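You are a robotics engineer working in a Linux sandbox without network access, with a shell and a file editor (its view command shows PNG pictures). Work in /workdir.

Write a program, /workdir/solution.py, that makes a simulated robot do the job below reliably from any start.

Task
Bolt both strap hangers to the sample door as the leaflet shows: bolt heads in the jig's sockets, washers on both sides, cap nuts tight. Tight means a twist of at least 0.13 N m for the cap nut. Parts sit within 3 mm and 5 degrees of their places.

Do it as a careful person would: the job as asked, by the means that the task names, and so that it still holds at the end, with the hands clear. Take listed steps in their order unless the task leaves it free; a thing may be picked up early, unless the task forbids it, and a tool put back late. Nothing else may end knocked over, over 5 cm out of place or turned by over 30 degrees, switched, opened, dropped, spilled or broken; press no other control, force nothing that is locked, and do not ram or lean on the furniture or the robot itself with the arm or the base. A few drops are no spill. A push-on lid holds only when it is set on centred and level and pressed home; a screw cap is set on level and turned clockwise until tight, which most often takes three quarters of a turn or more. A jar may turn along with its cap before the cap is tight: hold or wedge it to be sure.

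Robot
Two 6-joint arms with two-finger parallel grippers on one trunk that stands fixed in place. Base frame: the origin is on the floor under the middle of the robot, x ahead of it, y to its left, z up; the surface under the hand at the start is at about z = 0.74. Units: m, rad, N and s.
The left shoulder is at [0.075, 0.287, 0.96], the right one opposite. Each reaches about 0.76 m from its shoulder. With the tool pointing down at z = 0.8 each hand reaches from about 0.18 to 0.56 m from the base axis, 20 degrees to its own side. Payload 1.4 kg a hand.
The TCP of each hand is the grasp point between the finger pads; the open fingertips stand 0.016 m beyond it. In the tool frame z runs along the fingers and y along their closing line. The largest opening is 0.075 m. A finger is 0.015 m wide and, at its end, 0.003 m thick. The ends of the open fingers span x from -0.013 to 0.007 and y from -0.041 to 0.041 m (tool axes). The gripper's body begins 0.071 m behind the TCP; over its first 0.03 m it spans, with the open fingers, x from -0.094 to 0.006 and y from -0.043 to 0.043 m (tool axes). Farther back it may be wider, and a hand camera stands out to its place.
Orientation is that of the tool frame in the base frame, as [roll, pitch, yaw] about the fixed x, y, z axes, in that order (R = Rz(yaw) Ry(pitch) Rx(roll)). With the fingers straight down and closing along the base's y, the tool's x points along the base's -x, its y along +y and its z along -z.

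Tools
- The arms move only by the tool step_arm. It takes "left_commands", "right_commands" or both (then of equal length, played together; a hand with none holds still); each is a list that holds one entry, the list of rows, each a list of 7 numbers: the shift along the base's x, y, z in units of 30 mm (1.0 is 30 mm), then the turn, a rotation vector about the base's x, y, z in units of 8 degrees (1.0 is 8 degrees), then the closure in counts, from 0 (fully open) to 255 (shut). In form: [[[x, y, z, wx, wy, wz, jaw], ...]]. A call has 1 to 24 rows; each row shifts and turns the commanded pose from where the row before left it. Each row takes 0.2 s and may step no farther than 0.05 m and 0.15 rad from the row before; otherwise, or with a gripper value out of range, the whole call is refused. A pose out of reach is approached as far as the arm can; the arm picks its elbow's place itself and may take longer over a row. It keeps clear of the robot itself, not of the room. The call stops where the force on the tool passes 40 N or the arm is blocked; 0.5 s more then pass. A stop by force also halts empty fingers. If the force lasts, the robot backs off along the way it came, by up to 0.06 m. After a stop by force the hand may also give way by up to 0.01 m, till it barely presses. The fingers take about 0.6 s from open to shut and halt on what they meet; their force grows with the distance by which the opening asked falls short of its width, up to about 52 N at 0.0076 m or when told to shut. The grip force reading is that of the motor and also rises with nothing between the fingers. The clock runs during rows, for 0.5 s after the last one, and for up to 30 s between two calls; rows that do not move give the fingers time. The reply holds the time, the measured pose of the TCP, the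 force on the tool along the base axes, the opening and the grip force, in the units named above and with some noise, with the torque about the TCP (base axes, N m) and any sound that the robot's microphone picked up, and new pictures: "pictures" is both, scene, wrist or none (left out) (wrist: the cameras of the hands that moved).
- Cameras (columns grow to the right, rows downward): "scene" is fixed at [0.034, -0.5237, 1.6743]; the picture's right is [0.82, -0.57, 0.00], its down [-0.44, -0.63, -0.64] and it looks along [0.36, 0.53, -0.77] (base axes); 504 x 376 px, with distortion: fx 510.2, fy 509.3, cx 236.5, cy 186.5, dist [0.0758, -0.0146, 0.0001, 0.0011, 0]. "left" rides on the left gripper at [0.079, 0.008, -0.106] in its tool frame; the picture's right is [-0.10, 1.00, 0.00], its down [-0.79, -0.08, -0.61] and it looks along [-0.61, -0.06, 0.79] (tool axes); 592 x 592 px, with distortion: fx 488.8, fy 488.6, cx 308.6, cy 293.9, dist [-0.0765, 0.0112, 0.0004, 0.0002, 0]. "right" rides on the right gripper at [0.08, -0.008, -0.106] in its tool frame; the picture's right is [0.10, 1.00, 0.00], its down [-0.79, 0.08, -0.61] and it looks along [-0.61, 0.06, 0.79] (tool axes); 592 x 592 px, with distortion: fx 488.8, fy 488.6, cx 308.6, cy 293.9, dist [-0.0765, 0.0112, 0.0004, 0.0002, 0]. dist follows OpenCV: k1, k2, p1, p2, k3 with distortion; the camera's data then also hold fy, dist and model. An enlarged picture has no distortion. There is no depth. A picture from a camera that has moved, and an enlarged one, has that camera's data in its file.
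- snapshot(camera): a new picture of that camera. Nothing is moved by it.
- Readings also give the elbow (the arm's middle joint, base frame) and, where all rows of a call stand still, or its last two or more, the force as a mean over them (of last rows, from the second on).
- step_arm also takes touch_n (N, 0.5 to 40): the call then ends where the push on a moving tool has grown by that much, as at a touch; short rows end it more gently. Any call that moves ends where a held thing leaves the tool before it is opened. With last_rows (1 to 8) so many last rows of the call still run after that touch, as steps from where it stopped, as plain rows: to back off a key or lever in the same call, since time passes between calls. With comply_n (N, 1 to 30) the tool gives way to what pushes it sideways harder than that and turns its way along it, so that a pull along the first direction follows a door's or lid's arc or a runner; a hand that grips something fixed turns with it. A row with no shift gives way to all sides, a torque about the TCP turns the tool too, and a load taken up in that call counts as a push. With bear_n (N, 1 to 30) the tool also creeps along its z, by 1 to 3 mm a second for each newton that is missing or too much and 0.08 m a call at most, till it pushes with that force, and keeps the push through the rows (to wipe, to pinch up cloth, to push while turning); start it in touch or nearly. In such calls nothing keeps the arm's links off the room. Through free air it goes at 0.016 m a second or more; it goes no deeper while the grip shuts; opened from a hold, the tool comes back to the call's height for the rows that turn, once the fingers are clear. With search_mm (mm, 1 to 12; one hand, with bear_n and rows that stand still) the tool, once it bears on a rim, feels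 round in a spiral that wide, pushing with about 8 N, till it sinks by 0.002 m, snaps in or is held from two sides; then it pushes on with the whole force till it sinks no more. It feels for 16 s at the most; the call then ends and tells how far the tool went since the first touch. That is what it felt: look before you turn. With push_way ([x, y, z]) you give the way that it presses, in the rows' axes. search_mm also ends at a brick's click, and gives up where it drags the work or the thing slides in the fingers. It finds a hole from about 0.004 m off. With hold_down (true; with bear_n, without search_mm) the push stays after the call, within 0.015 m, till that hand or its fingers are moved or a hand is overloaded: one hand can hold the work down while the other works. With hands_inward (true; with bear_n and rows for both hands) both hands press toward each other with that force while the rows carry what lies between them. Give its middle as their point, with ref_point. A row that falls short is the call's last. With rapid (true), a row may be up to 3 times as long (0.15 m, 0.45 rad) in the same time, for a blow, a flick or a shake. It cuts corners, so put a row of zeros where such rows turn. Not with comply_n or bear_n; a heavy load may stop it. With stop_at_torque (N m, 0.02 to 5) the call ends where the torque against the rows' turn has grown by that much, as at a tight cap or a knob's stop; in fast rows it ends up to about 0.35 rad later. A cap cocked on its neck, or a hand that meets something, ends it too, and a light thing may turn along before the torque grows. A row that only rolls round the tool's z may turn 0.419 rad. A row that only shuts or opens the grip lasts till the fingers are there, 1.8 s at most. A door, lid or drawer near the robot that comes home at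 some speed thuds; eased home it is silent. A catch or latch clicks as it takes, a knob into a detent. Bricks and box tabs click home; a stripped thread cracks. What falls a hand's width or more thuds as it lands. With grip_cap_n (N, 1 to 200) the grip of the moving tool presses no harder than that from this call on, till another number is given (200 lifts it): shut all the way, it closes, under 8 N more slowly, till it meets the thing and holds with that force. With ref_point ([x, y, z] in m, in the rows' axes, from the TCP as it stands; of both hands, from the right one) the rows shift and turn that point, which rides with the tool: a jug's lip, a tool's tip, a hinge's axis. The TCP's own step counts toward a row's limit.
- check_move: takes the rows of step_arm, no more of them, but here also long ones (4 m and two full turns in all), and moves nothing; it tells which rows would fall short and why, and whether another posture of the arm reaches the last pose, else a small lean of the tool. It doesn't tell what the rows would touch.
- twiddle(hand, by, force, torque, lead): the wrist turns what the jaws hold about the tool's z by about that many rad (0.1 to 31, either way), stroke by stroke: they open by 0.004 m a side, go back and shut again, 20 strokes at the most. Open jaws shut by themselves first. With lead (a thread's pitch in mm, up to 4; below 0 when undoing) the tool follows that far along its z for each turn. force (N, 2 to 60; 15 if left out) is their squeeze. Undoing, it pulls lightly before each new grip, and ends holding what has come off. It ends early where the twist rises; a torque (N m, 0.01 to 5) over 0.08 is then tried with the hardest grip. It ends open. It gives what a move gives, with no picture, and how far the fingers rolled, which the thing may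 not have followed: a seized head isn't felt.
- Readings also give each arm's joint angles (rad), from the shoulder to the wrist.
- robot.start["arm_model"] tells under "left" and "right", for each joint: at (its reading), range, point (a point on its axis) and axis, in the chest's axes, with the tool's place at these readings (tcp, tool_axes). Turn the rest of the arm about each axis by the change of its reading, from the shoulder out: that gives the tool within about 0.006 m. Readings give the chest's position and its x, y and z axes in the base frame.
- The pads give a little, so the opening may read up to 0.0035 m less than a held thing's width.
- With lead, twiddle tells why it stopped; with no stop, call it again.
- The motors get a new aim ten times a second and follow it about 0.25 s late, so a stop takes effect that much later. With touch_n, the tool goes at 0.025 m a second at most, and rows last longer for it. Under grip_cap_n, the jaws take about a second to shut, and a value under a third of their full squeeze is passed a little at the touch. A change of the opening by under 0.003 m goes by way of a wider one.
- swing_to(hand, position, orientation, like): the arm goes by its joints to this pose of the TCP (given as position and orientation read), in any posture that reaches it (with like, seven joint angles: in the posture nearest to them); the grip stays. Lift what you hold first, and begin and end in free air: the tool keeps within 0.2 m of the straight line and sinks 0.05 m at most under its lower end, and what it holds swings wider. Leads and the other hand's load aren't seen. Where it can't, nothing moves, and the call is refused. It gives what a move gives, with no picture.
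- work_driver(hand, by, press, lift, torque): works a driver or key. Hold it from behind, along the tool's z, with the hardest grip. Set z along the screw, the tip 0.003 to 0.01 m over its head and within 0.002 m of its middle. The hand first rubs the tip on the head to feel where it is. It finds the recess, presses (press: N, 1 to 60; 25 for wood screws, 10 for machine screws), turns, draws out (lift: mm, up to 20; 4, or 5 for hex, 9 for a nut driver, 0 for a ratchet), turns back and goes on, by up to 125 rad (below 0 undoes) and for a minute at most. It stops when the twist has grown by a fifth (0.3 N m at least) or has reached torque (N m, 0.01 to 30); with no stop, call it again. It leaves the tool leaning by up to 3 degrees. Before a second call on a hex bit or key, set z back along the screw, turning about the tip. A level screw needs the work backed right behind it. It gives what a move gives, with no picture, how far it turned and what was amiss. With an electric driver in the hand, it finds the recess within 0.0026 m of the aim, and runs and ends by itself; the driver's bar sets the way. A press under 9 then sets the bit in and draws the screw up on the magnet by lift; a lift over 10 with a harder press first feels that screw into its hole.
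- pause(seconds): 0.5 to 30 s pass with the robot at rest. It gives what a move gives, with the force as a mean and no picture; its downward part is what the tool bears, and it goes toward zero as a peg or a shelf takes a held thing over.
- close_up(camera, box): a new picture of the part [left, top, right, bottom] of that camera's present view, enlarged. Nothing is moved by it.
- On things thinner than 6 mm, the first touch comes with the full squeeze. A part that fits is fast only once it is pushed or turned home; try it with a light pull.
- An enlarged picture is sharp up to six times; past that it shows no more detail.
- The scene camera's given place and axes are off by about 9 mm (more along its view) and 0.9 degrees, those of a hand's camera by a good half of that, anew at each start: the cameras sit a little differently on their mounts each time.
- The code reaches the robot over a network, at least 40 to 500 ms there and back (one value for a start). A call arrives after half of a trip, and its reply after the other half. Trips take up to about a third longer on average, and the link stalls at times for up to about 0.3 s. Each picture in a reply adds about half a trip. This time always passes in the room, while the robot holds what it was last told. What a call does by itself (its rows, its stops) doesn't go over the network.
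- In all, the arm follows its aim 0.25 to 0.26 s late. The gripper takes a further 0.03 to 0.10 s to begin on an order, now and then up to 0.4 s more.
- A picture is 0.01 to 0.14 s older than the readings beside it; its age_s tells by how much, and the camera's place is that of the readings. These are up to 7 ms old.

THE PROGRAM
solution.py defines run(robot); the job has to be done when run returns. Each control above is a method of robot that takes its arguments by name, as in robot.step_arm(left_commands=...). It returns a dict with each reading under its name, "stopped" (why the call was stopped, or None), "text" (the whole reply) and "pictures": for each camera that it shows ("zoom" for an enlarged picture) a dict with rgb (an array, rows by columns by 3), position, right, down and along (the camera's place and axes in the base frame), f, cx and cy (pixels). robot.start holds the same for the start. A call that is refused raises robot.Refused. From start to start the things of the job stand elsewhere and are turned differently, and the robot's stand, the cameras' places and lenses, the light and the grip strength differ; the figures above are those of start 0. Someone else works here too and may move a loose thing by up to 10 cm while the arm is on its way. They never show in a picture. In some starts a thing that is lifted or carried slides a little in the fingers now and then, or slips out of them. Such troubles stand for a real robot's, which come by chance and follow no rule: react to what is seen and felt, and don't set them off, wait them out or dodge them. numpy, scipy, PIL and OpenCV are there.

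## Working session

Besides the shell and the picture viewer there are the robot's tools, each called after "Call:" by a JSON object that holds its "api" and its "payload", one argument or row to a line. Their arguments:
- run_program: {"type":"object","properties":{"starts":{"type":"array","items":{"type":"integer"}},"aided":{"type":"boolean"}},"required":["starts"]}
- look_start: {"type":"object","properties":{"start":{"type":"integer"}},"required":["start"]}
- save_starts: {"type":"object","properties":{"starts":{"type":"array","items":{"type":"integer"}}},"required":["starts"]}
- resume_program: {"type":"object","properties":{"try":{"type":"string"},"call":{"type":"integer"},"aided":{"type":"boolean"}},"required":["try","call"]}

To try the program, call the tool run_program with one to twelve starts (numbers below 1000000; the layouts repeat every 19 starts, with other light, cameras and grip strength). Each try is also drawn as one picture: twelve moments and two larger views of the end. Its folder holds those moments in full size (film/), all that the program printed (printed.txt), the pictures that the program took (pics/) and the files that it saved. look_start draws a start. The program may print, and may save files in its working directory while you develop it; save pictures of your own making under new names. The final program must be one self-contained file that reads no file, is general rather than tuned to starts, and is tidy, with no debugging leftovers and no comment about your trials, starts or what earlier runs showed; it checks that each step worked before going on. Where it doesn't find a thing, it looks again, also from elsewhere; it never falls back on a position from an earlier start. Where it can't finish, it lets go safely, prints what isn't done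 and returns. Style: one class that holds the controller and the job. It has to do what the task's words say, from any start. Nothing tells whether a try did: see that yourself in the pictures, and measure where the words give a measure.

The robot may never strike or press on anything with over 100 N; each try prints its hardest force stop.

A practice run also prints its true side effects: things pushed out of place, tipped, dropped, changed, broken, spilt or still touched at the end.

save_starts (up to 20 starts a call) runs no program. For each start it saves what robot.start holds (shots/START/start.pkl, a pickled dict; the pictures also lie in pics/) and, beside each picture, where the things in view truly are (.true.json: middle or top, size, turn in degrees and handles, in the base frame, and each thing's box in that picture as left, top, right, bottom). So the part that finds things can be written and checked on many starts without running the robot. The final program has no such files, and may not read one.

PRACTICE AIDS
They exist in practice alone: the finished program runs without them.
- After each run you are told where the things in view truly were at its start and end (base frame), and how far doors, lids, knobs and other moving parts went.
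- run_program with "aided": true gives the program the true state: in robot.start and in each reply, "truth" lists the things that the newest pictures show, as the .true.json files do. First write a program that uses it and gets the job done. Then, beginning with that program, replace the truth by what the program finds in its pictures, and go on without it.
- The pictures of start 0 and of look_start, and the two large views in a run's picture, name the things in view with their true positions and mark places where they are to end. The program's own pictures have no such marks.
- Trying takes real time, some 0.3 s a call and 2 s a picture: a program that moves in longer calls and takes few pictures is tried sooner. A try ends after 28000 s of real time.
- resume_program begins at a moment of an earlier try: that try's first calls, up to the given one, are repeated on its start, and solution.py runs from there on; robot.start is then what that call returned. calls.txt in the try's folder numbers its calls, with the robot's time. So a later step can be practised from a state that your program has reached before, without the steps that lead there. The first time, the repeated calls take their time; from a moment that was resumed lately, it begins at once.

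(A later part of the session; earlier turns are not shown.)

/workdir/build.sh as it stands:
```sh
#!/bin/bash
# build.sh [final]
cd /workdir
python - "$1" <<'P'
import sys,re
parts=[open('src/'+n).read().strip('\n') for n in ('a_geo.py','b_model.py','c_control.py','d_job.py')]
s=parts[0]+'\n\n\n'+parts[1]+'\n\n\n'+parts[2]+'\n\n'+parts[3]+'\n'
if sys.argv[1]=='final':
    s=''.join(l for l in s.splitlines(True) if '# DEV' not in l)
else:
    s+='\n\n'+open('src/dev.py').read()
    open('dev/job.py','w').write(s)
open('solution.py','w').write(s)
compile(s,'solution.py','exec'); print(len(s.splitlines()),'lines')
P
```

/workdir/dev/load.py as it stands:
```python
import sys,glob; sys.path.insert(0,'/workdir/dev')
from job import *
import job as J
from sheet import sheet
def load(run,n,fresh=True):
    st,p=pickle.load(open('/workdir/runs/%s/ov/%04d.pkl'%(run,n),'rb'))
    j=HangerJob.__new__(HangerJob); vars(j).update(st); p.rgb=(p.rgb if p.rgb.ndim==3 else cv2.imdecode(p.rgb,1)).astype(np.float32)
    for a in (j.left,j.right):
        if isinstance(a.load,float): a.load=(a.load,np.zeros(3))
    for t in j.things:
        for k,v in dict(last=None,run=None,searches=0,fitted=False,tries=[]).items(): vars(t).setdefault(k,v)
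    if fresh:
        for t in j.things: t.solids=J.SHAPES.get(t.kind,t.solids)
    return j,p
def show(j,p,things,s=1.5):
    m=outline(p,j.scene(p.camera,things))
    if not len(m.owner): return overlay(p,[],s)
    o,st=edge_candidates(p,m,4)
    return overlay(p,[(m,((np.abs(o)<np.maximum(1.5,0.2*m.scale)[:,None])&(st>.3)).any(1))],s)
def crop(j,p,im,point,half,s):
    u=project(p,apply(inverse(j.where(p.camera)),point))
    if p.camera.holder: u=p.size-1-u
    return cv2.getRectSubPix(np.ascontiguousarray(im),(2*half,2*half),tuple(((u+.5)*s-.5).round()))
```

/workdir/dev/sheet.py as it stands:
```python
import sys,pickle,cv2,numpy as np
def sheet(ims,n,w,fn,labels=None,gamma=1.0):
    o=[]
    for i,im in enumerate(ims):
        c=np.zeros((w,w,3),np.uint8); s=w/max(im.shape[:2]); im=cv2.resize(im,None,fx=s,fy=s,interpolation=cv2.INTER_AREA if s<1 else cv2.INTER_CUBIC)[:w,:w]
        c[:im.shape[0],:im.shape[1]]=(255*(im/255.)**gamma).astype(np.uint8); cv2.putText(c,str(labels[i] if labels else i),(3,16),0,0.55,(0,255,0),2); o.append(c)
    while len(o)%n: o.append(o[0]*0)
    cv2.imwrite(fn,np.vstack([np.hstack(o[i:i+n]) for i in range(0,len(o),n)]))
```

Call:
{"api": "run_program", "payload": {
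  "starts": [83,84,85,86,87,88,89,90,91,92,93,94]
}}

```text
start 83: the program ran to its end; ended at 2841 s after 1184 calls; force stops 0; side effects: none; picture: runs/024_start83/film.png
truly, at the start (base frame, m): sample door middle [0.433, 0.361, 0.77], turned -101.0 degrees; strap hanger middle [0.683, 0.392, 0.756], turned 4.0 degrees; strap hanger middle [0.768, 0.399, 0.756], turned 4.0 degrees; door bolt middle [0.587, -0.118, 0.77], turned -83.0 degrees; black washer middle [0.527, -0.121, 0.762], turned -87.0 degrees; black washer middle [0.472, -0.124, 0.762], turned -87.0 degrees; door bolt middle [0.589, -0.165, 0.77], turned -96.0 degrees; black washer middle [0.529, -0.169, 0.762], turned -87.0 degrees; black washer middle [0.474, -0.172, 0.762], turned -87.0 degrees; door bolt middle [0.592, -0.213, 0.77], turned -73.0 degrees; black washer middle [0.532, -0.217, 0.762], turned -87.0 degrees; black washer middle [0.477, -0.22, 0.762], turned -87.0 degrees; door bolt middle [0.594, -0.261, 0.77], turned -89.0 degrees; black washer middle [0.535, -0.265, 0.762], turned -87.0 degrees; black washer middle [0.48, -0.268, 0.762], turned -87.0 degrees; cap nut middle [0.417, -0.127, 0.762], turned -87.0 degrees
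truly, at the end (base frame, m): sample door middle [0.518, 0.055, 0.787], turned -90.0 degrees; strap hanger middle [0.607, -0.045, 0.779], turned -90.0 degrees; strap hanger middle [0.607, 0.155, 0.779], turned -90.0 degrees; black washer middle [0.533, 0.155, 0.791], turned -39.0 degrees; black washer middle [0.593, 0.155, 0.791], turned -40.0 degrees; black washer middle [0.593, -0.045, 0.791], turned -74.0 degrees; black washer middle [0.533, -0.045, 0.791], turned -70.0 degrees; cap nut middle [0.593, 0.155, 0.802], turned 18.0 degrees; cap nut middle [0.533, 0.155, 0.802], turned 17.0 degrees; cap nut middle [0.533, -0.045, 0.802], turned 9.0 degrees; cap nut middle [0.593, -0.045, 0.802], turned 64.0 degrees; middle plank middle [0.538, -0.379, 0.747], turned -90.0 degrees; knob plank middle [0.542, -0.452, 0.747], turned -91.0 degrees; bolt board middle [0.505, -0.194, 0.752], turned -87.0 degrees; edge plank middle [0.538, -0.525, 0.747], turned -89.0 degrees; middle plank middle [0.542, -0.598, 0.747], turned -90.0 degrees
A nut is tight after 5.7 turns; the twist read 0.57 N m.
A nut is tight after 5.7 turns; the twist read 0.54 N m.
A nut is tight after 5.7 turns; the twist read 0.60 N m.
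A nut is tight after 5.7 turns; the twist read 0.50 N m.
Both hangers are bolted on, and all four nuts are tight.

start 84: the program ran to its end; ended at 2550 s after 1159 calls; force stops 0; side effects: none; picture: runs/024_start84/film.png
truly, at the start (base frame, m): sample door middle [0.401, 0.366, 0.77], turned -93.0 degrees; strap hanger middle [0.704, 0.403, 0.756], turned -4.0 degrees; strap hanger middle [0.788, 0.397, 0.756], turned -4.0 degrees; door bolt middle [0.527, -0.138, 0.77], turned -75.0 degrees; black washer middle [0.468, -0.15, 0.762], turned -79.0 degrees; black washer middle [0.414, -0.16, 0.762], turned -79.0 degrees; door bolt middle [0.536, -0.185, 0.77], turned -88.0 degrees; black washer middle [0.478, -0.197, 0.762], turned -79.0 degrees; black washer middle [0.424, -0.207, 0.762], turned -79.0 degrees; door bolt middle [0.546, -0.233, 0.77], turned -65.0 degrees; black washer middle [0.487, -0.244, 0.762], turned -79.0 degrees; black washer middle [0.433, -0.254, 0.762], turned -79.0 degrees; door bolt middle [0.555, -0.28, 0.77], turned -81.0 degrees; black washer middle [0.496, -0.291, 0.762], turned -79.0 degrees; black washer middle [0.442, -0.301, 0.762], turned -79.0 degrees; cap nut middle [0.36, -0.17, 0.762], turned -79.0 degrees
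truly, at the end (base frame, m): sample door middle [0.518, 0.055, 0.787], turned -90.0 degrees; strap hanger middle [0.607, -0.045, 0.779], turned -90.0 degrees; strap hanger middle [0.607, 0.155, 0.779], turned -90.0 degrees; black washer middle [0.533, 0.155, 0.791], turned -16.0 degrees; black washer middle [0.593, 0.155, 0.791], turned -40.0 degrees; black washer middle [0.593, -0.045, 0.791], turned -64.0 degrees; black washer middle [0.533, -0.045, 0.791], turned -58.0 degrees; cap nut middle [0.593, 0.155, 0.802], turned 24.0 degrees; cap nut middle [0.533, 0.155, 0.802], turned 15.0 degrees; cap nut middle [0.533, -0.045, 0.802], turned 65.0 degrees; cap nut middle [0.593, -0.045, 0.802], turned 63.0 degrees; bolt board middle [0.457, -0.225, 0.752], turned -79.0 degrees; middle plank middle [0.538, -0.379, 0.747], turned -90.0 degrees; knob plank middle [0.542, -0.452, 0.747], turned -91.0 degrees; edge plank middle [0.538, -0.525, 0.747], turned -89.0 degrees; middle plank middle [0.542, -0.598, 0.747], turned -90.0 degrees
Setback: the right arm was stopped: stopped in row 10 (right hand): the held thing left the tool; the commanded pose is now the measured one.
A nut is tight after 5.7 turns; the twist read 0.48 N m.
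A nut is tight after 5.7 turns; the twist read 0.53 N m.
A nut is tight after 5.7 turns; the twist read 0.50 N m.
A nut is tight after 5.7 turns; the twist read 0.55 N m.
Both hangers are bolted on, and all four nuts are tight.

start 85: the program ran to its end; ended at 2370 s after 1208 calls; force stops 0; side effects: none; picture: runs/024_start85/film.png
truly, at the start (base frame, m): sample door middle [0.434, 0.332, 0.77], turned -72.0 degrees; strap hanger middle [0.706, 0.4, 0.756], turned 0.0 degrees; strap hanger middle [0.791, 0.401, 0.756], turned 0.0 degrees; door bolt middle [0.593, -0.16, 0.77], turned -85.0 degrees; black washer middle [0.533, -0.162, 0.762], turned -89.0 degrees; black washer middle [0.478, -0.163, 0.762], turned -89.0 degrees; door bolt middle [0.595, -0.208, 0.77], turned -98.0 degrees; black washer middle [0.535, -0.21, 0.762], turned -89.0 degrees; black washer middle [0.48, -0.211, 0.762], turned -89.0 degrees; door bolt middle [0.596, -0.256, 0.77], turned -75.0 degrees; black washer middle [0.536, -0.258, 0.762], turned -89.0 degrees; black washer middle [0.481, -0.259, 0.762], turned -89.0 degrees; door bolt middle [0.597, -0.304, 0.77], turned -91.0 degrees; black washer middle [0.537, -0.306, 0.762], turned -89.0 degrees; black washer middle [0.482, -0.307, 0.762], turned -89.0 degrees; cap nut middle [0.424, -0.164, 0.762], turned -89.0 degrees
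truly, at the end (base frame, m): sample door middle [0.517, 0.055, 0.787], turned -90.0 degrees; strap hanger middle [0.607, -0.045, 0.779], turned -90.0 degrees; strap hanger middle [0.606, 0.155, 0.779], turned -90.0 degrees; black washer middle [0.593, 0.155, 0.791], turned -38.0 degrees; black washer middle [0.533, 0.155, 0.791], turned -42.0 degrees; black washer middle [0.593, -0.045, 0.791], turned -71.0 degrees; black washer middle [0.533, -0.045, 0.791], turned -69.0 degrees; cap nut middle [0.593, 0.155, 0.802], turned 24.0 degrees; cap nut middle [0.533, 0.155, 0.802], turned 76.0 degrees; cap nut middle [0.533, -0.045, 0.802], turned 65.0 degrees; cap nut middle [0.593, -0.045, 0.802], turned 63.0 degrees; middle plank middle [0.538, -0.379, 0.747], turned -90.0 degrees; bolt board middle [0.51, -0.234, 0.752], turned -89.0 degrees; knob plank middle [0.542, -0.452, 0.747], turned -91.0 degrees; edge plank middle [0.538, -0.525, 0.747], turned -89.0 degrees; middle plank middle [0.542, -0.598, 0.747], turned -90.0 degrees
Setback: a hanger is not where it was.
A nut is tight after 5.7 turns; the twist read 0.54 N m.
A nut is tight after 5.7 turns; the twist read 0.49 N m.
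A nut is tight after 5.7 turns; the twist read 0.43 N m.
A nut is tight after 5.7 turns; the twist read 0.59 N m.
Both hangers are bolted on, and all four nuts are tight.

start 86: the program ran to its end; ended at 798 s after 437 calls; force stops 0; side effects: none; picture: runs/024_start86/film.png
truly, at the start (base frame, m): sample door middle [0.515, 0.326, 0.77], turned -87.0 degrees; strap hanger middle [0.713, 0.398, 0.756], turned 11.0 degrees; door bolt middle [0.629, -0.173, 0.77], turned -102.0 degrees; black washer middle [0.571, -0.157, 0.762], turned -106.0 degrees; black washer middle [0.518, -0.142, 0.762], turned -106.0 degrees; door bolt middle [0.616, -0.219, 0.77], turned -115.0 degrees; black washer middle [0.558, -0.203, 0.762], turned -106.0 degrees; black washer middle [0.505, -0.188, 0.762], turned -106.0 degrees; door bolt middle [0.603, -0.265, 0.77], turned -92.0 degrees; black washer middle [0.545, -0.249, 0.762], turned -106.0 degrees; black washer middle [0.492, -0.235, 0.762], turned -106.0 degrees; door bolt middle [0.59, -0.312, 0.77], turned -108.0 degrees; black washer middle [0.532, -0.295, 0.762], turned -106.0 degrees; black washer middle [0.479, -0.281, 0.762], turned -106.0 degrees; cap nut middle [0.465, -0.127, 0.762], turned -106.0 degrees; cap nut middle [0.452, -0.174, 0.762], turned -89.0 degrees
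truly, at the end (base frame, m): sample door middle [0.517, 0.054, 0.787], turned -90.0 degrees; strap hanger middle [0.606, -0.045, 0.779], turned -90.0 degrees; strap hanger middle [0.866, 0.387, 0.75], turned 23.0 degrees; door bolt middle [0.593, 0.155, 0.78], turned -30.0 degrees; black washer middle [0.571, -0.157, 0.762], turned -106.0 degrees; door bolt middle [0.533, 0.155, 0.78], turned -30.0 degrees; black washer middle [0.558, -0.203, 0.762], turned -106.0 degrees; door bolt middle [0.533, -0.045, 0.78], turned -90.0 degrees; black washer middle [0.492, -0.235, 0.762], turned -106.0 degrees; door bolt middle [0.593, -0.045, 0.78], turned -90.0 degrees; black washer middle [0.479, -0.281, 0.762], turned -106.0 degrees; cap nut middle [0.465, -0.127, 0.762], turned -106.0 degrees; cap nut middle [0.452, -0.174, 0.762], turned -89.0 degrees; cap nut middle [0.439, -0.22, 0.762], turned -72.0 degrees; cap nut middle [0.426, -0.266, 0.762], turned -55.0 degrees; middle plank middle [0.538, -0.379, 0.747], turned -90.0 degrees
Setback: a hanger is not where it was.
Stopped: a hanger lies out of reach.
Not fitted: 1 x hanger, 4 x washer, 4 x nut.

start 87: the program ran to its end; ended at 2374 s after 1204 calls; force stops 0; side effects: none; picture: runs/024_start87/film.png
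truly, at the start (base frame, m): sample door middle [0.494, 0.374, 0.77], turned -96.0 degrees; strap hanger middle [0.695, 0.414, 0.756], turned -16.0 degrees; strap hanger middle [0.777, 0.39, 0.756], turned -16.0 degrees; door bolt middle [0.565, -0.158, 0.77], turned -89.0 degrees; black washer middle [0.505, -0.154, 0.762], turned -93.0 degrees; black washer middle [0.45, -0.151, 0.762], turned -93.0 degrees; door bolt middle [0.563, -0.206, 0.77], turned -102.0 degrees; black washer middle [0.503, -0.202, 0.762], turned -93.0 degrees; black washer middle [0.448, -0.199, 0.762], turned -93.0 degrees; door bolt middle [0.56, -0.253, 0.77], turned -79.0 degrees; black washer middle [0.5, -0.25, 0.762], turned -93.0 degrees; black washer middle [0.445, -0.247, 0.762], turned -93.0 degrees; door bolt middle [0.557, -0.301, 0.77], turned -95.0 degrees; black washer middle [0.497, -0.298, 0.762], turned -93.0 degrees; black washer middle [0.442, -0.295, 0.762], turned -93.0 degrees; cap nut middle [0.396, -0.148, 0.762], turned -93.0 degrees
truly, at the end (base frame, m): sample door middle [0.517, 0.055, 0.787], turned -90.0 degrees; strap hanger middle [0.606, -0.046, 0.779], turned -90.0 degrees; strap hanger middle [0.606, 0.155, 0.779], turned -90.0 degrees; black washer middle [0.593, 0.155, 0.791], turned -37.0 degrees; black washer middle [0.533, -0.045, 0.791], turned -85.0 degrees; black washer middle [0.593, -0.045, 0.791], turned -77.0 degrees; black washer middle [0.533, 0.155, 0.791], turned -44.0 degrees; cap nut middle [0.593, 0.155, 0.802], turned 21.0 degrees; cap nut middle [0.533, 0.155, 0.802], turned 15.0 degrees; cap nut middle [0.533, -0.045, 0.802], turned 3.0 degrees; cap nut middle [0.593, -0.045, 0.802], turned 63.0 degrees; bolt board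 middle [0.476, -0.225, 0.752], turned -93.0 degrees; middle plank middle [0.538, -0.379, 0.747], turned -90.0 degrees; knob plank middle [0.542, -0.452, 0.747], turned -91.0 degrees; edge plank middle [0.538, -0.525, 0.747], turned -89.0 degrees; middle plank middle [0.542, -0.598, 0.747], turned -90.0 degrees
A nut is tight after 5.7 turns; the twist read 0.58 N m.
A nut is tight after 5.7 turns; the twist read 0.54 N m.
A nut is tight after 5.7 turns; the twist read 0.50 N m.
A nut is tight after 5.7 turns; the twist read 0.45 N m.
Both hangers are bolted on, and all four nuts are tight.

start 88: the program ran to its end; ended at 2415 s after 1309 calls; force stops 0; side effects: none; picture: runs/024_start88/film.png
truly, at the start (base frame, m): sample door middle [0.451, 0.345, 0.77], turned -97.0 degrees; strap hanger middle [0.728, 0.39, 0.756], turned 23.0 degrees; strap hanger middle [0.806, 0.423, 0.756], turned 23.0 degrees; door bolt middle [0.57, -0.147, 0.77], turned -86.0 degrees; black washer middle [0.51, -0.146, 0.762], turned -90.0 degrees; black washer middle [0.455, -0.146, 0.762], turned -90.0 degrees; door bolt middle [0.57, -0.195, 0.77], turned -99.0 degrees; black washer middle [0.51, -0.194, 0.762], turned -90.0 degrees; black washer middle [0.455, -0.194, 0.762], turned -90.0 degrees; door bolt middle [0.57, -0.243, 0.77], turned -76.0 degrees; black washer middle [0.51, -0.242, 0.762], turned -90.0 degrees; black washer middle [0.455, -0.242, 0.762], turned -90.0 degrees; door bolt middle [0.569, -0.291, 0.77], turned -92.0 degrees; black washer middle [0.509, -0.29, 0.762], turned -90.0 degrees; black washer middle [0.454, -0.29, 0.762], turned -90.0 degrees; cap nut middle [0.4, -0.146, 0.762], turned -90.0 degrees
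truly, at the end (base frame, m): sample door middle [0.518, 0.055, 0.787], turned -90.0 degrees; strap hanger middle [0.607, -0.045, 0.779], turned -90.0 degrees; strap hanger middle [0.607, 0.154, 0.779], turned -90.0 degrees; black washer middle [0.593, 0.155, 0.791], turned -47.0 degrees; black washer middle [0.533, 0.155, 0.791], turned -50.0 degrees; black washer middle [0.593, -0.046, 0.791], turned -74.0 degrees; black washer middle [0.533, -0.046, 0.791], turned -74.0 degrees; cap nut middle [0.593, 0.155, 0.802], turned 6.0 degrees; cap nut middle [0.533, 0.155, 0.802], turned 40.0 degrees; cap nut middle [0.533, -0.045, 0.802], turned 2.0 degrees; cap nut middle [0.593, -0.045, 0.802], turned 67.0 degrees; bolt board middle [0.485, -0.218, 0.752], turned -90.0 degrees; middle plank middle [0.538, -0.379, 0.747], turned -90.0 degrees; knob plank middle [0.542, -0.452, 0.747], turned -91.0 degrees; edge plank middle [0.538, -0.525, 0.747], turned -89.0 degrees; middle plank middle [0.542, -0.598, 0.747], turned -90.0 degrees
Setback: a door is not where it was.
A nut is tight after 5.7 turns; the twist read 0.51 N m.
A nut is tight after 5.8 turns; the twist read 0.62 N m.
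A nut is tight after 5.8 turns; the twist read 0.57 N m.
A nut is tight after 5.8 turns; the twist read 0.48 N m.
Both hangers are bolted on, and all four nuts are tight.

start 89: the program ran to its end; ended at 2332 s after 1201 calls; force stops 0; side effects: none; picture: runs/024_start89/film.png
truly, at the start (base frame, m): sample door middle [0.456, 0.358, 0.77], turned -93.0 degrees; strap hanger middle [0.706, 0.406, 0.756], turned -11.0 degrees; strap hanger middle [0.789, 0.39, 0.756], turned -11.0 degrees; door bolt middle [0.509, -0.156, 0.77], turned -101.0 degrees; black washer middle [0.451, -0.141, 0.762], turned -105.0 degrees; black washer middle [0.398, -0.127, 0.762], turned -105.0 degrees; door bolt middle [0.496, -0.203, 0.77], turned -114.0 degrees; black washer middle [0.438, -0.187, 0.762], turned -105.0 degrees; black washer middle [0.385, -0.173, 0.762], turned -105.0 degrees; door bolt middle [0.484, -0.249, 0.77], turned -91.0 degrees; black washer middle [0.426, -0.234, 0.762], turned -105.0 degrees; black washer middle [0.373, -0.219, 0.762], turned -105.0 degrees; door bolt middle [0.472, -0.295, 0.77], turned -107.0 degrees; black washer middle [0.414, -0.28, 0.762], turned -105.0 degrees; black washer middle [0.361, -0.266, 0.762], turned -105.0 degrees; cap nut middle [0.344, -0.112, 0.762], turned -105.0 degrees
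truly, at the end (base frame, m): sample door middle [0.518, 0.055, 0.787], turned -90.0 degrees; strap hanger middle [0.607, -0.046, 0.779], turned -90.0 degrees; strap hanger middle [0.607, 0.155, 0.779], turned -90.0 degrees; black washer middle [0.593, 0.155, 0.791], turned -74.0 degrees; black washer middle [0.533, -0.045, 0.791], turned -159.0 degrees; black washer middle [0.533, 0.155, 0.791], turned -65.0 degrees; black washer middle [0.593, -0.045, 0.791], turned -86.0 degrees; cap nut middle [0.593, 0.155, 0.802], turned 23.0 degrees; cap nut middle [0.533, 0.155, 0.802], turned 20.0 degrees; cap nut middle [0.533, -0.045, 0.802], turned 5.0 degrees; cap nut middle [0.593, -0.045, 0.802], turned -1.0 degrees; bolt board middle [0.408, -0.204, 0.752], turned -105.0 degrees; middle plank middle [0.538, -0.379, 0.747], turned -90.0 degrees; knob plank middle [0.542, -0.452, 0.747], turned -91.0 degrees; edge plank middle [0.538, -0.525, 0.747], turned -89.0 degrees; middle plank middle [0.542, -0.598, 0.747], turned -90.0 degrees
A nut is tight after 5.7 turns; the twist read 0.59 N m.
A nut is tight after 5.7 turns; the twist read 0.50 N m.
A nut is tight after 5.7 turns; the twist read 0.46 N m.
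A nut is tight after 5.7 turns; the twist read 0.46 N m.
Both hangers are bolted on, and all four nuts are tight.

start 90: the program ran to its end; ended at 2253 s after 1117 calls; force stops 0; side effects: none; picture: runs/024_start90/film.png
truly, at the start (base frame, m): sample door middle [0.476, 0.332, 0.77], turned -88.0 degrees; strap hanger middle [0.72, 0.388, 0.756], turned 22.0 degrees; strap hanger middle [0.799, 0.42, 0.756], turned 22.0 degrees; door bolt middle [0.548, -0.158, 0.77], turned -106.0 degrees; black washer middle [0.492, -0.137, 0.762], turned -110.0 degrees; black washer middle [0.44, -0.119, 0.762], turned -110.0 degrees; door bolt middle [0.532, -0.203, 0.77], turned -119.0 degrees; black washer middle [0.476, -0.183, 0.762], turned -110.0 degrees; black washer middle [0.424, -0.164, 0.762], turned -110.0 degrees; door bolt middle [0.516, -0.248, 0.77], turned -96.0 degrees; black washer middle [0.459, -0.228, 0.762], turned -110.0 degrees; black washer middle [0.407, -0.209, 0.762], turned -110.0 degrees; door bolt middle [0.499, -0.293, 0.77], turned -112.0 degrees; black washer middle [0.443, -0.273, 0.762], turned -110.0 degrees; black washer middle [0.391, -0.254, 0.762], turned -110.0 degrees; cap nut middle [0.389, -0.1, 0.762], turned -110.0 degrees
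truly, at the end (base frame, m): sample door middle [0.518, 0.055, 0.787], turned -90.0 degrees; strap hanger middle [0.607, -0.046, 0.779], turned -90.0 degrees; strap hanger middle [0.606, 0.155, 0.779], turned -90.0 degrees; black washer middle [0.593, 0.155, 0.791], turned -85.0 degrees; black washer middle [0.533, -0.045, 0.791], turned -97.0 degrees; black washer middle [0.533, 0.155, 0.791], turned -75.0 degrees; black washer middle [0.593, -0.046, 0.791], turned -91.0 degrees; cap nut middle [0.593, 0.155, 0.802], turned 21.0 degrees; cap nut middle [0.533, 0.155, 0.802], turned 18.0 degrees; cap nut middle [0.533, -0.045, 0.802], turned 5.0 degrees; cap nut middle [0.593, -0.045, 0.802], turned 3.0 degrees; bolt board middle [0.443, -0.196, 0.752], turned -110.0 degrees; middle plank middle [0.538, -0.379, 0.747], turned -90.0 degrees; knob plank middle [0.542, -0.452, 0.747], turned -91.0 degrees; edge plank middle [0.538, -0.525, 0.747], turned -89.0 degrees; middle plank middle [0.542, -0.598, 0.747], turned -90.0 degrees
A nut is tight after 5.7 turns; the twist read 0.50 N m.
A nut is tight after 5.7 turns; the twist read 0.52 N m.
A nut is tight after 5.7 turns; the twist read 0.56 N m.
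A nut is tight after 5.7 turns; the twist read 0.58 N m.
Both hangers are bolted on, and all four nuts are tight.

start 91: the program ran to its end; ended at 2393 s after 1200 calls; force stops 0; side effects: none; picture: runs/024_start91/film.png
truly, at the start (base frame, m): sample door middle [0.505, 0.39, 0.77], turned -90.0 degrees; strap hanger middle [0.683, 0.39, 0.756], turned 13.0 degrees; strap hanger middle [0.765, 0.409, 0.756], turned 13.0 degrees; door bolt middle [0.568, -0.148, 0.77], turned -95.0 degrees; black washer middle [0.509, -0.139, 0.762], turned -99.0 degrees; black washer middle [0.455, -0.131, 0.762], turned -99.0 degrees; door bolt middle [0.561, -0.196, 0.77], turned -108.0 degrees; black washer middle [0.502, -0.187, 0.762], turned -99.0 degrees; black washer middle [0.447, -0.178, 0.762], turned -99.0 degrees; door bolt middle [0.554, -0.243, 0.77], turned -85.0 degrees; black washer middle [0.494, -0.234, 0.762], turned -99.0 degrees; black washer middle [0.44, -0.226, 0.762], turned -99.0 degrees; door bolt middle [0.547, -0.291, 0.77], turned -101.0 degrees; black washer middle [0.487, -0.281, 0.762], turned -99.0 degrees; black washer middle [0.433, -0.273, 0.762], turned -99.0 degrees; cap nut middle [0.4, -0.122, 0.762], turned -99.0 degrees
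truly, at the end (base frame, m): sample door middle [0.518, 0.055, 0.787], turned -90.0 degrees; strap hanger middle [0.607, -0.045, 0.779], turned -90.0 degrees; strap hanger middle [0.607, 0.155, 0.779], turned -90.0 degrees; black washer middle [0.593, 0.155, 0.791], turned -36.0 degrees; black washer middle [0.533, -0.045, 0.791], turned -87.0 degrees; black washer middle [0.533, 0.155, 0.791], turned -41.0 degrees; black washer middle [0.593, -0.046, 0.791], turned -81.0 degrees; cap nut middle [0.593, 0.155, 0.802], turned 21.0 degrees; cap nut middle [0.533, 0.155, 0.802], turned 14.0 degrees; cap nut middle [0.533, -0.045, 0.802], turned 5.0 degrees; cap nut middle [0.593, -0.045, 0.802], turned 63.0 degrees; bolt board middle [0.473, -0.207, 0.752], turned -99.0 degrees; middle plank middle [0.538, -0.379, 0.747], turned -90.0 degrees; knob plank middle [0.542, -0.452, 0.747], turned -91.0 degrees; edge plank middle [0.538, -0.525, 0.747], turned -89.0 degrees; middle plank middle [0.542, -0.598, 0.747], turned -90.0 degrees
A nut is tight after 5.7 turns; the twist read 0.51 N m.
A nut is tight after 5.7 turns; the twist read 0.54 N m.
A nut is tight after 5.7 turns; the twist read 0.47 N m.
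A nut is tight after 5.7 turns; the twist read 0.51 N m.
Both hangers are bolted on, and all four nuts are tight.

start 92: the program ran to its end; ended at 2242 s after 1131 calls; force stops 0; side effects: none; picture: runs/024_start92/film.png
truly, at the start (base frame, m): sample door middle [0.459, 0.363, 0.77], turned -104.0 degrees; strap hanger middle [0.666, 0.387, 0.756], turned 0.0 degrees; strap hanger middle [0.751, 0.387, 0.756], turned 0.0 degrees; door bolt middle [0.516, -0.118, 0.77], turned -84.0 degrees; black washer middle [0.456, -0.12, 0.762], turned -88.0 degrees; black washer middle [0.401, -0.122, 0.762], turned -88.0 degrees; door bolt middle [0.517, -0.166, 0.77], turned -97.0 degrees; black washer middle [0.457, -0.168, 0.762], turned -88.0 degrees; black washer middle [0.402, -0.17, 0.762], turned -88.0 degrees; door bolt middle [0.519, -0.214, 0.77], turned -74.0 degrees; black washer middle [0.459, -0.216, 0.762], turned -88.0 degrees; black washer middle [0.404, -0.218, 0.762], turned -88.0 degrees; door bolt middle [0.521, -0.262, 0.77], turned -90.0 degrees; black washer middle [0.461, -0.264, 0.762], turned -88.0 degrees; black washer middle [0.406, -0.266, 0.762], turned -88.0 degrees; cap nut middle [0.346, -0.124, 0.762], turned -88.0 degrees
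truly, at the end (base frame, m): sample door middle [0.517, 0.054, 0.787], turned -90.0 degrees; strap hanger middle [0.606, -0.046, 0.779], turned -90.0 degrees; strap hanger middle [0.606, 0.154, 0.779], turned -90.0 degrees; black washer middle [0.533, 0.155, 0.791], turned -55.0 degrees; black washer middle [0.593, 0.155, 0.791], turned -50.0 degrees; black washer middle [0.593, -0.046, 0.791], turned -78.0 degrees; black washer middle [0.533, -0.045, 0.791], turned -81.0 degrees; cap nut middle [0.593, 0.155, 0.802], turned 21.0 degrees; cap nut middle [0.533, 0.155, 0.802], turned 18.0 degrees; cap nut middle [0.533, -0.045, 0.802], turned 8.0 degrees; cap nut middle [0.593, -0.045, 0.802], turned 64.0 degrees; bolt board middle [0.433, -0.193, 0.752], turned -88.0 degrees; middle plank middle [0.538, -0.379, 0.747], turned -90.0 degrees; knob plank middle [0.542, -0.452, 0.747], turned -91.0 degrees; edge plank middle [0.538, -0.525, 0.747], turned -89.0 degrees; middle plank middle [0.542, -0.598, 0.747], turned -90.0 degrees
Setback: the right arm was stopped: stopped in row 8 (right hand): the held thing left the tool; the commanded pose is now the measured one.
A nut is tight after 5.7 turns; the twist read 0.47 N m.
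A nut is tight after 5.7 turns; the twist read 0.45 N m.
A nut is tight after 5.7 turns; the twist read 0.53 N m.
A nut is tight after 5.7 turns; the twist read 0.54 N m.
Both hangers are bolted on, and all four nuts are tight.

start 93: the program ran to its end; ended at 2414 s after 1253 calls; force stops 0; side effects: none; picture: runs/024_start93/film.png
truly, at the start (base frame, m): sample door middle [0.399, 0.353, 0.77], turned -110.0 degrees; strap hanger middle [0.698, 0.393, 0.756], turned 15.0 degrees; strap hanger middle [0.78, 0.415, 0.756], turned 15.0 degrees; door bolt middle [0.617, -0.161, 0.77], turned -103.0 degrees; black washer middle [0.559, -0.144, 0.762], turned -107.0 degrees; black washer middle [0.507, -0.128, 0.762], turned -107.0 degrees; door bolt middle [0.603, -0.207, 0.77], turned -116.0 degrees; black washer middle [0.546, -0.19, 0.762], turned -107.0 degrees; black washer middle [0.493, -0.174, 0.762], turned -107.0 degrees; door bolt middle [0.59, -0.253, 0.77], turned -93.0 degrees; black washer middle [0.532, -0.236, 0.762], turned -107.0 degrees; black washer middle [0.479, -0.22, 0.762], turned -107.0 degrees; door bolt middle [0.576, -0.299, 0.77], turned -109.0 degrees; black washer middle [0.518, -0.282, 0.762], turned -107.0 degrees; black washer middle [0.466, -0.266, 0.762], turned -107.0 degrees; cap nut middle [0.454, -0.113, 0.762], turned -107.0 degrees
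truly, at the end (base frame, m): sample door middle [0.518, 0.055, 0.787], turned -90.0 degrees; strap hanger middle [0.607, -0.045, 0.779], turned -90.0 degrees; strap hanger middle [0.607, 0.155, 0.779], turned -90.0 degrees; black washer middle [0.593, 0.155, 0.791], turned -41.0 degrees; black washer middle [0.533, -0.045, 0.791], turned -90.0 degrees; black washer middle [0.533, 0.155, 0.791], turned -40.0 degrees; black washer middle [0.593, -0.046, 0.791], turned -87.0 degrees; cap nut middle [0.593, 0.155, 0.802], turned 25.0 degrees; cap nut middle [0.533, 0.155, 0.802], turned 14.0 degrees; cap nut middle [0.533, -0.045, 0.802], turned 4.0 degrees; cap nut middle [0.593, -0.045, 0.802], turned 124.0 degrees; middle plank middle [0.538, -0.379, 0.747], turned -90.0 degrees; knob plank middle [0.542, -0.452, 0.747], turned -91.0 degrees; bolt board middle [0.515, -0.206, 0.752], turned -107.0 degrees; edge plank middle [0.538, -0.525, 0.747], turned -89.0 degrees; middle plank middle [0.542, -0.598, 0.747], turned -90.0 degrees
Setback: a nut is not where it was.
A nut is tight after 5.7 turns; the twist read 0.53 N m.
A nut is tight after 5.7 turns; the twist read 0.62 N m.
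A nut is tight after 5.7 turns; the twist read 0.54 N m.
A nut is tight after 5.7 turns; the twist read 0.57 N m.
Both hangers are bolted on, and all four nuts are tight.

start 94: the program ran to its end; ended at 2339 s after 1173 calls; force stops 0; side effects: none; picture: runs/024_start94/film.png
truly, at the start (base frame, m): sample door middle [0.448, 0.357, 0.77], turned -97.0 degrees; strap hanger middle [0.673, 0.383, 0.756], turned 2.0 degrees; strap hanger middle [0.758, 0.387, 0.756], turned 2.0 degrees; door bolt middle [0.554, -0.168, 0.77], turned -98.0 degrees; black washer middle [0.496, -0.155, 0.762], turned -102.0 degrees; black washer middle [0.442, -0.144, 0.762], turned -102.0 degrees; door bolt middle [0.544, -0.215, 0.77], turned -111.0 degrees; black washer middle [0.486, -0.202, 0.762], turned -102.0 degrees; black washer middle [0.432, -0.191, 0.762], turned -102.0 degrees; door bolt middle [0.534, -0.262, 0.77], turned -88.0 degrees; black washer middle [0.475, -0.249, 0.762], turned -102.0 degrees; black washer middle [0.422, -0.237, 0.762], turned -102.0 degrees; door bolt middle [0.524, -0.309, 0.77], turned -104.0 degrees; black washer middle [0.465, -0.296, 0.762], turned -102.0 degrees; black washer middle [0.411, -0.284, 0.762], turned -102.0 degrees; cap nut middle [0.388, -0.132, 0.762], turned -102.0 degrees
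truly, at the end (base frame, m): sample door middle [0.517, 0.055, 0.787], turned -90.0 degrees; strap hanger middle [0.606, -0.045, 0.779], turned -90.0 degrees; strap hanger middle [0.607, 0.154, 0.779], turned -90.0 degrees; black washer middle [0.593, 0.155, 0.791], turned -38.0 degrees; black washer middle [0.533, -0.045, 0.791], turned -87.0 degrees; black washer middle [0.533, 0.155, 0.791], turned -42.0 degrees; black washer middle [0.593, -0.045, 0.791], turned -80.0 degrees; cap nut middle [0.593, 0.155, 0.802], turned 22.0 degrees; cap nut middle [0.533, 0.155, 0.802], turned 18.0 degrees; cap nut middle [0.533, -0.045, 0.802], turned 8.0 degrees; cap nut middle [0.593, -0.045, 0.802], turned 63.0 degrees; bolt board middle [0.456, -0.22, 0.752], turned -102.0 degrees; middle plank middle [0.538, -0.379, 0.747], turned -90.0 degrees; knob plank middle [0.542, -0.452, 0.747], turned -91.0 degrees; edge plank middle [0.538, -0.525, 0.747], turned -89.0 degrees; middle plank middle [0.542, -0.598, 0.747], turned -90.0 degrees
A nut is tight after 5.7 turns; the twist read 0.59 N m.
A nut is tight after 5.7 turns; the twist read 0.53 N m.
A nut is tight after 5.7 turns; the twist read 0.55 N m.
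A nut is tight after 5.7 turns; the twist read 0.53 N m.
Both hangers are bolted on, and all four nuts are tight.
```

```bash
cd /workdir; ls runs/024_start86/pics | grep png | tail -8; tail -22 runs/024_start86/calls.txt | cut -c1-140; python - <<'E'
import cv2,glob,numpy as np
f=sorted(glob.glob('runs/024_start86/pics/*.png'))[-3:]
ims=[cv2.resize(cv2.imread(x)[::-1,::-1],(800,800)) for x in f[-2:]]
g=sorted(glob.glob('runs/024_start86/film/*')); print(g)
cv2.imwrite('tmp/a.png',np.hstack(ims))
E
```

```text
459_right.png
460_zoom.png
464_right.png
465_zoom.png
469_right.png
470_zoom.png
475_left.png
482_left.png
416 748.0 s close_up
417 750.1 s step_arm
418 752.1 s step_arm
419 754.1 s step_arm
420 754.4 s snapshot
421 755.2 s close_up
422 761.2 s step_arm
423 767.0 s step_arm
424 770.0 s step_arm
425 770.3 s snapshot
426 772.2 s step_arm
427 775.7 s step_arm
428 776.6 s swing_to
429 778.3 s step_arm
430 779.3 s swing_to
431 784.9 s step_arm
432 785.2 s snapshot
433 790.9 s step_arm
434 792.0 s swing_to
435 793.6 s step_arm
436 794.6 s swing_to
437 798.0 s step_arm
['runs/024_start86/film/00_0s.png', 'runs/024_start86/film/01_39s.png', 'runs/024_start86/film/02_63s.png', 'runs/024_start86/film/03_107s.png', 'runs/024_start86/film/04_152s.png', 'runs/024_start86/film/05_189s.png', 'runs/024_start86/film/06_268s.png', 'runs/024_start86/film/07_337s.png', 'runs/024_start86/film/08_465s.png', 'runs/024_start86/film/09_643s.png', 'runs/024_start86/film/10_717s.png', 'runs/024_start86/film/11_798s.png']
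```

View /workdir/tmp/a.png

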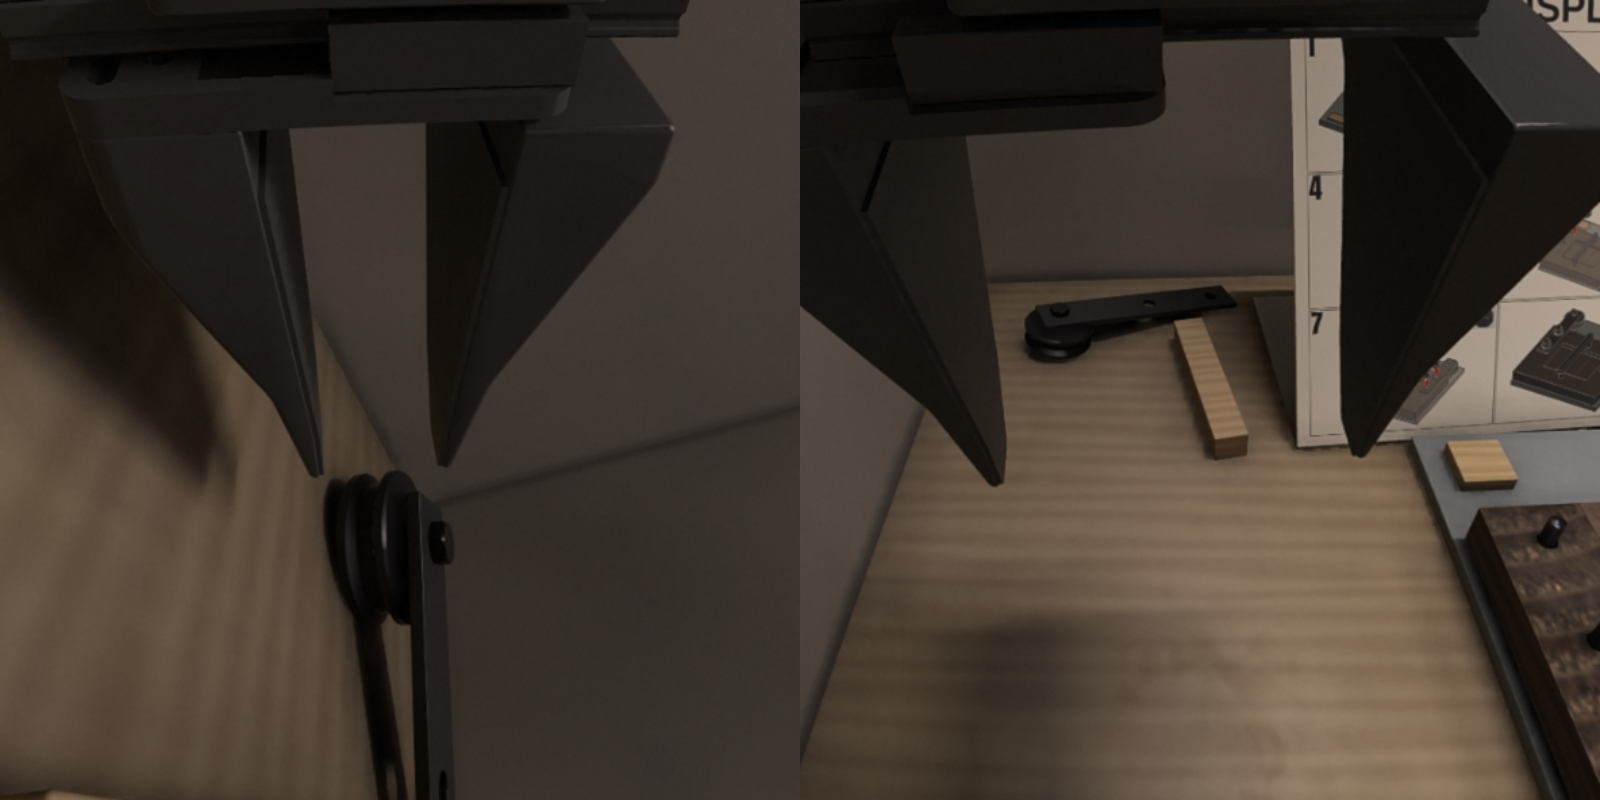

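View /workdir/runs/024_start86/film.png

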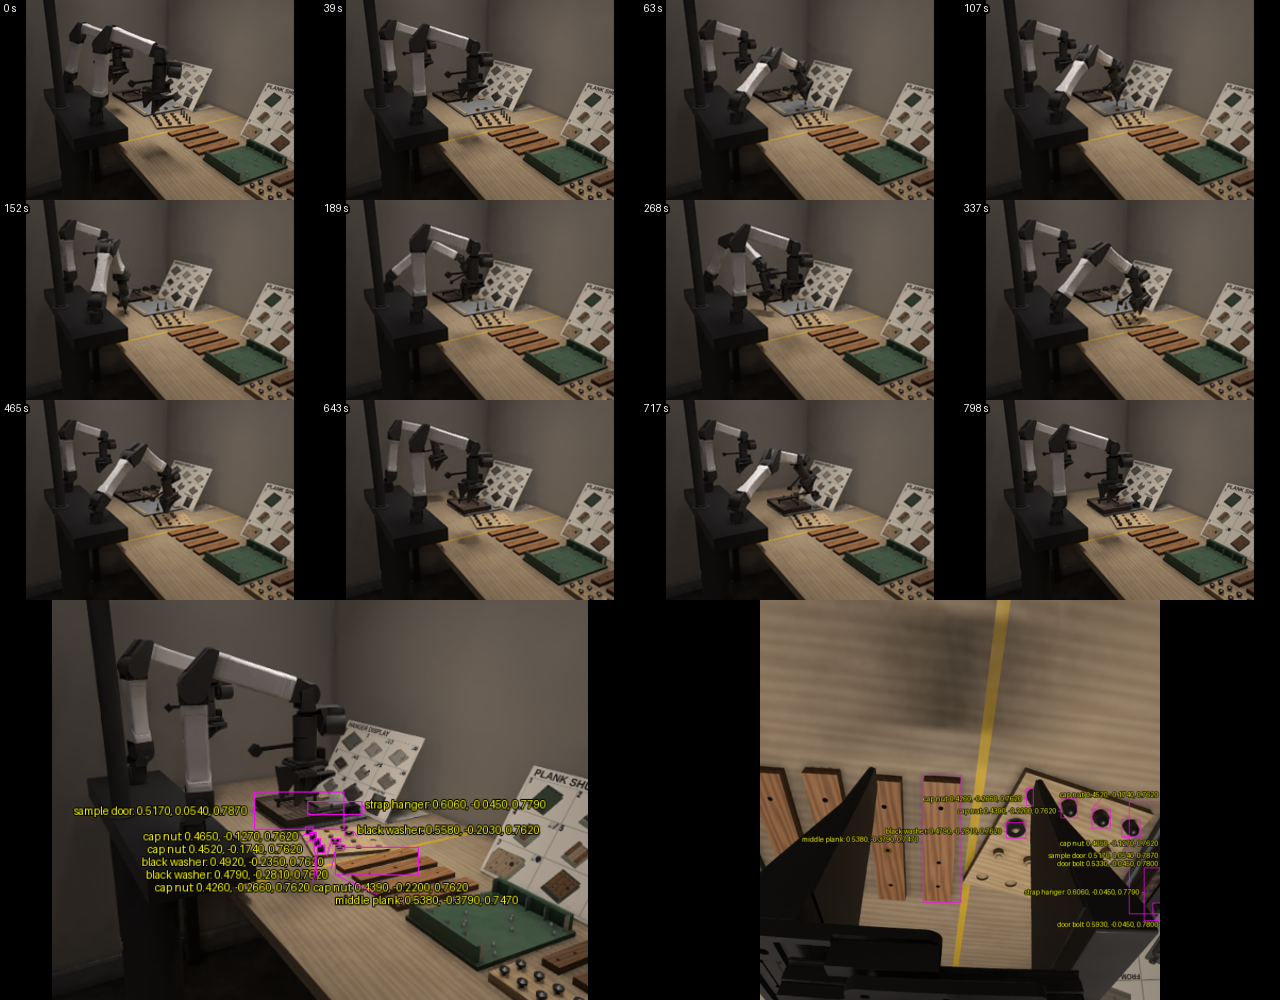

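```bash
cd /workdir && ./build.sh >/dev/null; cp final_024.py solution.py; for f in runs/0{15,16,17,18,19,20,23}_start*/log.txt; do grep -E "PICK|FETCH|SETBACK|FOUND" $f 2>/dev/null | grep -B1 -A1 "not where it was" | cut -c1-90 | tr '\n' '|' | sed "s#^#$f #; s/  */ /g" | cut -c6-330; echo; done | grep -v '^$'; cat > tmp/r.py <<'E'
import sys; sys.path.insert(0,'dev')
from load import *
st=pickle.load(open('shots/0/start.pkl','rb'))
for j in st['arm_model']['left']['joints'] if 'joints' in st['arm_model']['left'] else [st['arm_model']['left']]: print(j)
E
python tmp/r.py
```

```text
016_start1/log.txt 387 599s PICK right hanger [286.3 -5.64 762. ] [55, 39]|390 609s SETBACK a hanger is not where it was|
016_start20/log.txt 494 778s PICK left hanger [540. 290. 762.] [75, 18]|496 781s SETBACK a hanger is not where it was|523 824s PICK left hanger [540. 290. 762.] [75, 18]|525 828s SETBACK a hanger is not where it was|552 871s PICK left hanger [540. 290. 762.] [75, 18]|554 874s SETBACK a hanger is not where it was|
016_start22/log.txt 597 881s PICK left hanger [540. 290. 762.] [75, 30]|599 885s SETBACK a hanger is not where it was|646 977s PICK left hanger [540. 290. 762.] [75, 30]|648 980s SETBACK a hanger is not where it was|
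016_start23/log.txt 1152 1633s PICK left hanger [540. 290. 762.] [75, 30]|1154 1636s SETBACK a hanger is not where it was|1163 1650s SETBACK the left arm was stopped: stopped in row 15 (left hand): the arm was bl|
016_start25/log.txt 495 766s PICK left hanger [540. 290. 762.] [75, 30]|497 770s SETBACK a hanger is not where it was|
017_start38/log.txt 1283 2446s PICK left nut [476.13 185.61 752.17] -15 18|1288 2455s SETBACK a nut is not where it was|1295 2465s PICK left nut [532.04 154.45 784.41] -17 18|
017_start40/log.txt 982 1809s PICK left nut [ 326.42 -153.17 751.88] -60 30|985 1820s SETBACK a nut is not where it was|993 1836s PICK left nut [ 382.66 -164.68 751.66] -55 30|
017_start41/log.txt 409 703s FETCH [767.98 357.93 761.93] 7 8 -5.0 1.1395213502964052|413 719s SETBACK a hanger is not where it was|420 734s FETCH [789.02 309.64 761.81] 8 8 -5.0 1.045984955006616|--|530 922s PICK right washer [636.36 -65.21 784.3 ] 22 39|532 930s SETBACK a washer is not where it was|543 957s PICK right was
017_start42/log.txt 607 1068s PICK left washer [332.49 25.46 740.67] -45 27|610 1078s SETBACK a washer is not where it was|618 1094s PICK left washer [347.47 113.15 739.53] -33 27|
017_start49/log.txt 632 1135s PICK right washer [657.43 -74.86 784.4 ] 21 39|636 1147s SETBACK a washer is not where it was|647 1172s PICK right washer [495.74 -20.87 775.42] 33 27|649 1181s SETBACK a washer is not where it was|652 1190s PICK right washer [ 512.27 -155.9 760.93] 18 15|
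018_start46/log.txt 564 1043s PICK left washer [338.26 28.43 740.33] -44 15|567 1054s SETBACK a washer is not where it was|576 1070s FOUND washer [240.99 1.85 740.16] tilt 0|
020_start55/log.txt 356 631s PICK right hanger [274.32 -3.04 762.01] 56 36|358 639s SETBACK a hanger is not where it was|365 652s FOUND hanger [246.87 47.04 747.32] tilt 10|
020_start56/log.txt 624 1039s PICK right nut [ 358.29 -275.48 751.91] 5 36|627 1049s SETBACK a nut is not where it was|637 1063s FOUND nut [ 383.52 -259.72 751.6 ] tilt 1|
020_start57/log.txt 596 907s PICK left washer [344.61 26.56 740.97] -44 18|599 916s SETBACK a washer is not where it was|608 931s FOUND washer [340.89 100.2 740.45] tilt 0|
020_start58/log.txt 551 825s PICK left washer [339.86 35. 740.4 ] -43 27|554 835s SETBACK a washer is not where it was|563 849s FOUND washer [394.97 115.46 739.78] tilt 0|
020_start59/log.txt 178 484s PICK right bolt [ 418.19 -405.09 738.48] -89 45|181 491s SETBACK a bolt is not where it was|195 526s FOUND bolt [ 421.38 -434.46 738.24] tilt 89|196 546s PICK right bolt [ 421.38 -434.46 738.24] 267 35|199 553s SETBACK a bolt is not where it was|207 567s FOUND bolt [ 422.49 -434.82 736.95] tilt 
023_start71/log.txt 876 1777s PICK left nut [395.41 -95.66 752.07] -50 30|879 1788s SETBACK a nut is not where it was|893 1832s FOUND nut [ 412.59 -121.38 752.75] tilt 1|
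023_start73/log.txt 325 597s PICK left hanger [512.25 309.29 762. ] 64 15|327 606s SETBACK a hanger is not where it was|334 619s FOUND hanger [572.41 324.44 762.68] tilt 1|
023_start76/log.txt 268 475s PICK left door [407.18 351.86 739.95] 1 27|270 480s SETBACK a door is not where it was|277 492s FOUND door [347.08 371.93 741.03] tilt 0|
023_start79/log.txt 423 642s FETCH [761.78 358.45 761.79] 7 10 -5.0 1.1450471232733637|432 662s SETBACK a hanger is not where it was|439 676s FOUND hanger [755.5 305.85 769.33] tilt 0|
{'at': [0.71716, 0.18448, 0.0, 1.53414, 1.4214, 1.57027, 0.70546], 'range': [[-2.58309, 3.01942], [-1.53589, 2.05949], [0.0, 0.0], [0.03491, 3.05433], [-1.53589, 1.53589], [0.03491, 3.10669], [-2.05949, 2.05949]], 'point': [[0.06, 0.3, -0.0409], [0.0751, 0.2868, 0.0], [0.0751, 0.2868, 0.0], [0.1115, 0.255, 0.2595], [0.3008, 0.0899, 0.2828], [0.3307, 0.0639, 0.2089], [0.301, 0.0898, 0.1735]], 'axis': [[0.0, 0.0, -1.0], [0.6572, 0.7537, 0.0], [0.0, 0.0, 0.0], [0.6572, 0.7537, 0.0], [0.6572, 0.7537, 0.0], [0.7537, -0.6572, 0.0016], [-0.0009, 0.0015, 1.0]], 'slides': [False, False, False, False, False, False, False], 'tcp': [0.2571, 0.0902, 0.0424], 'tool_axes': [[-0.9999, 0.0116, -0.0009], [0.0116, 0.9999, -0.0014], [0.0009, -0.0015, -1.0]]}
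```

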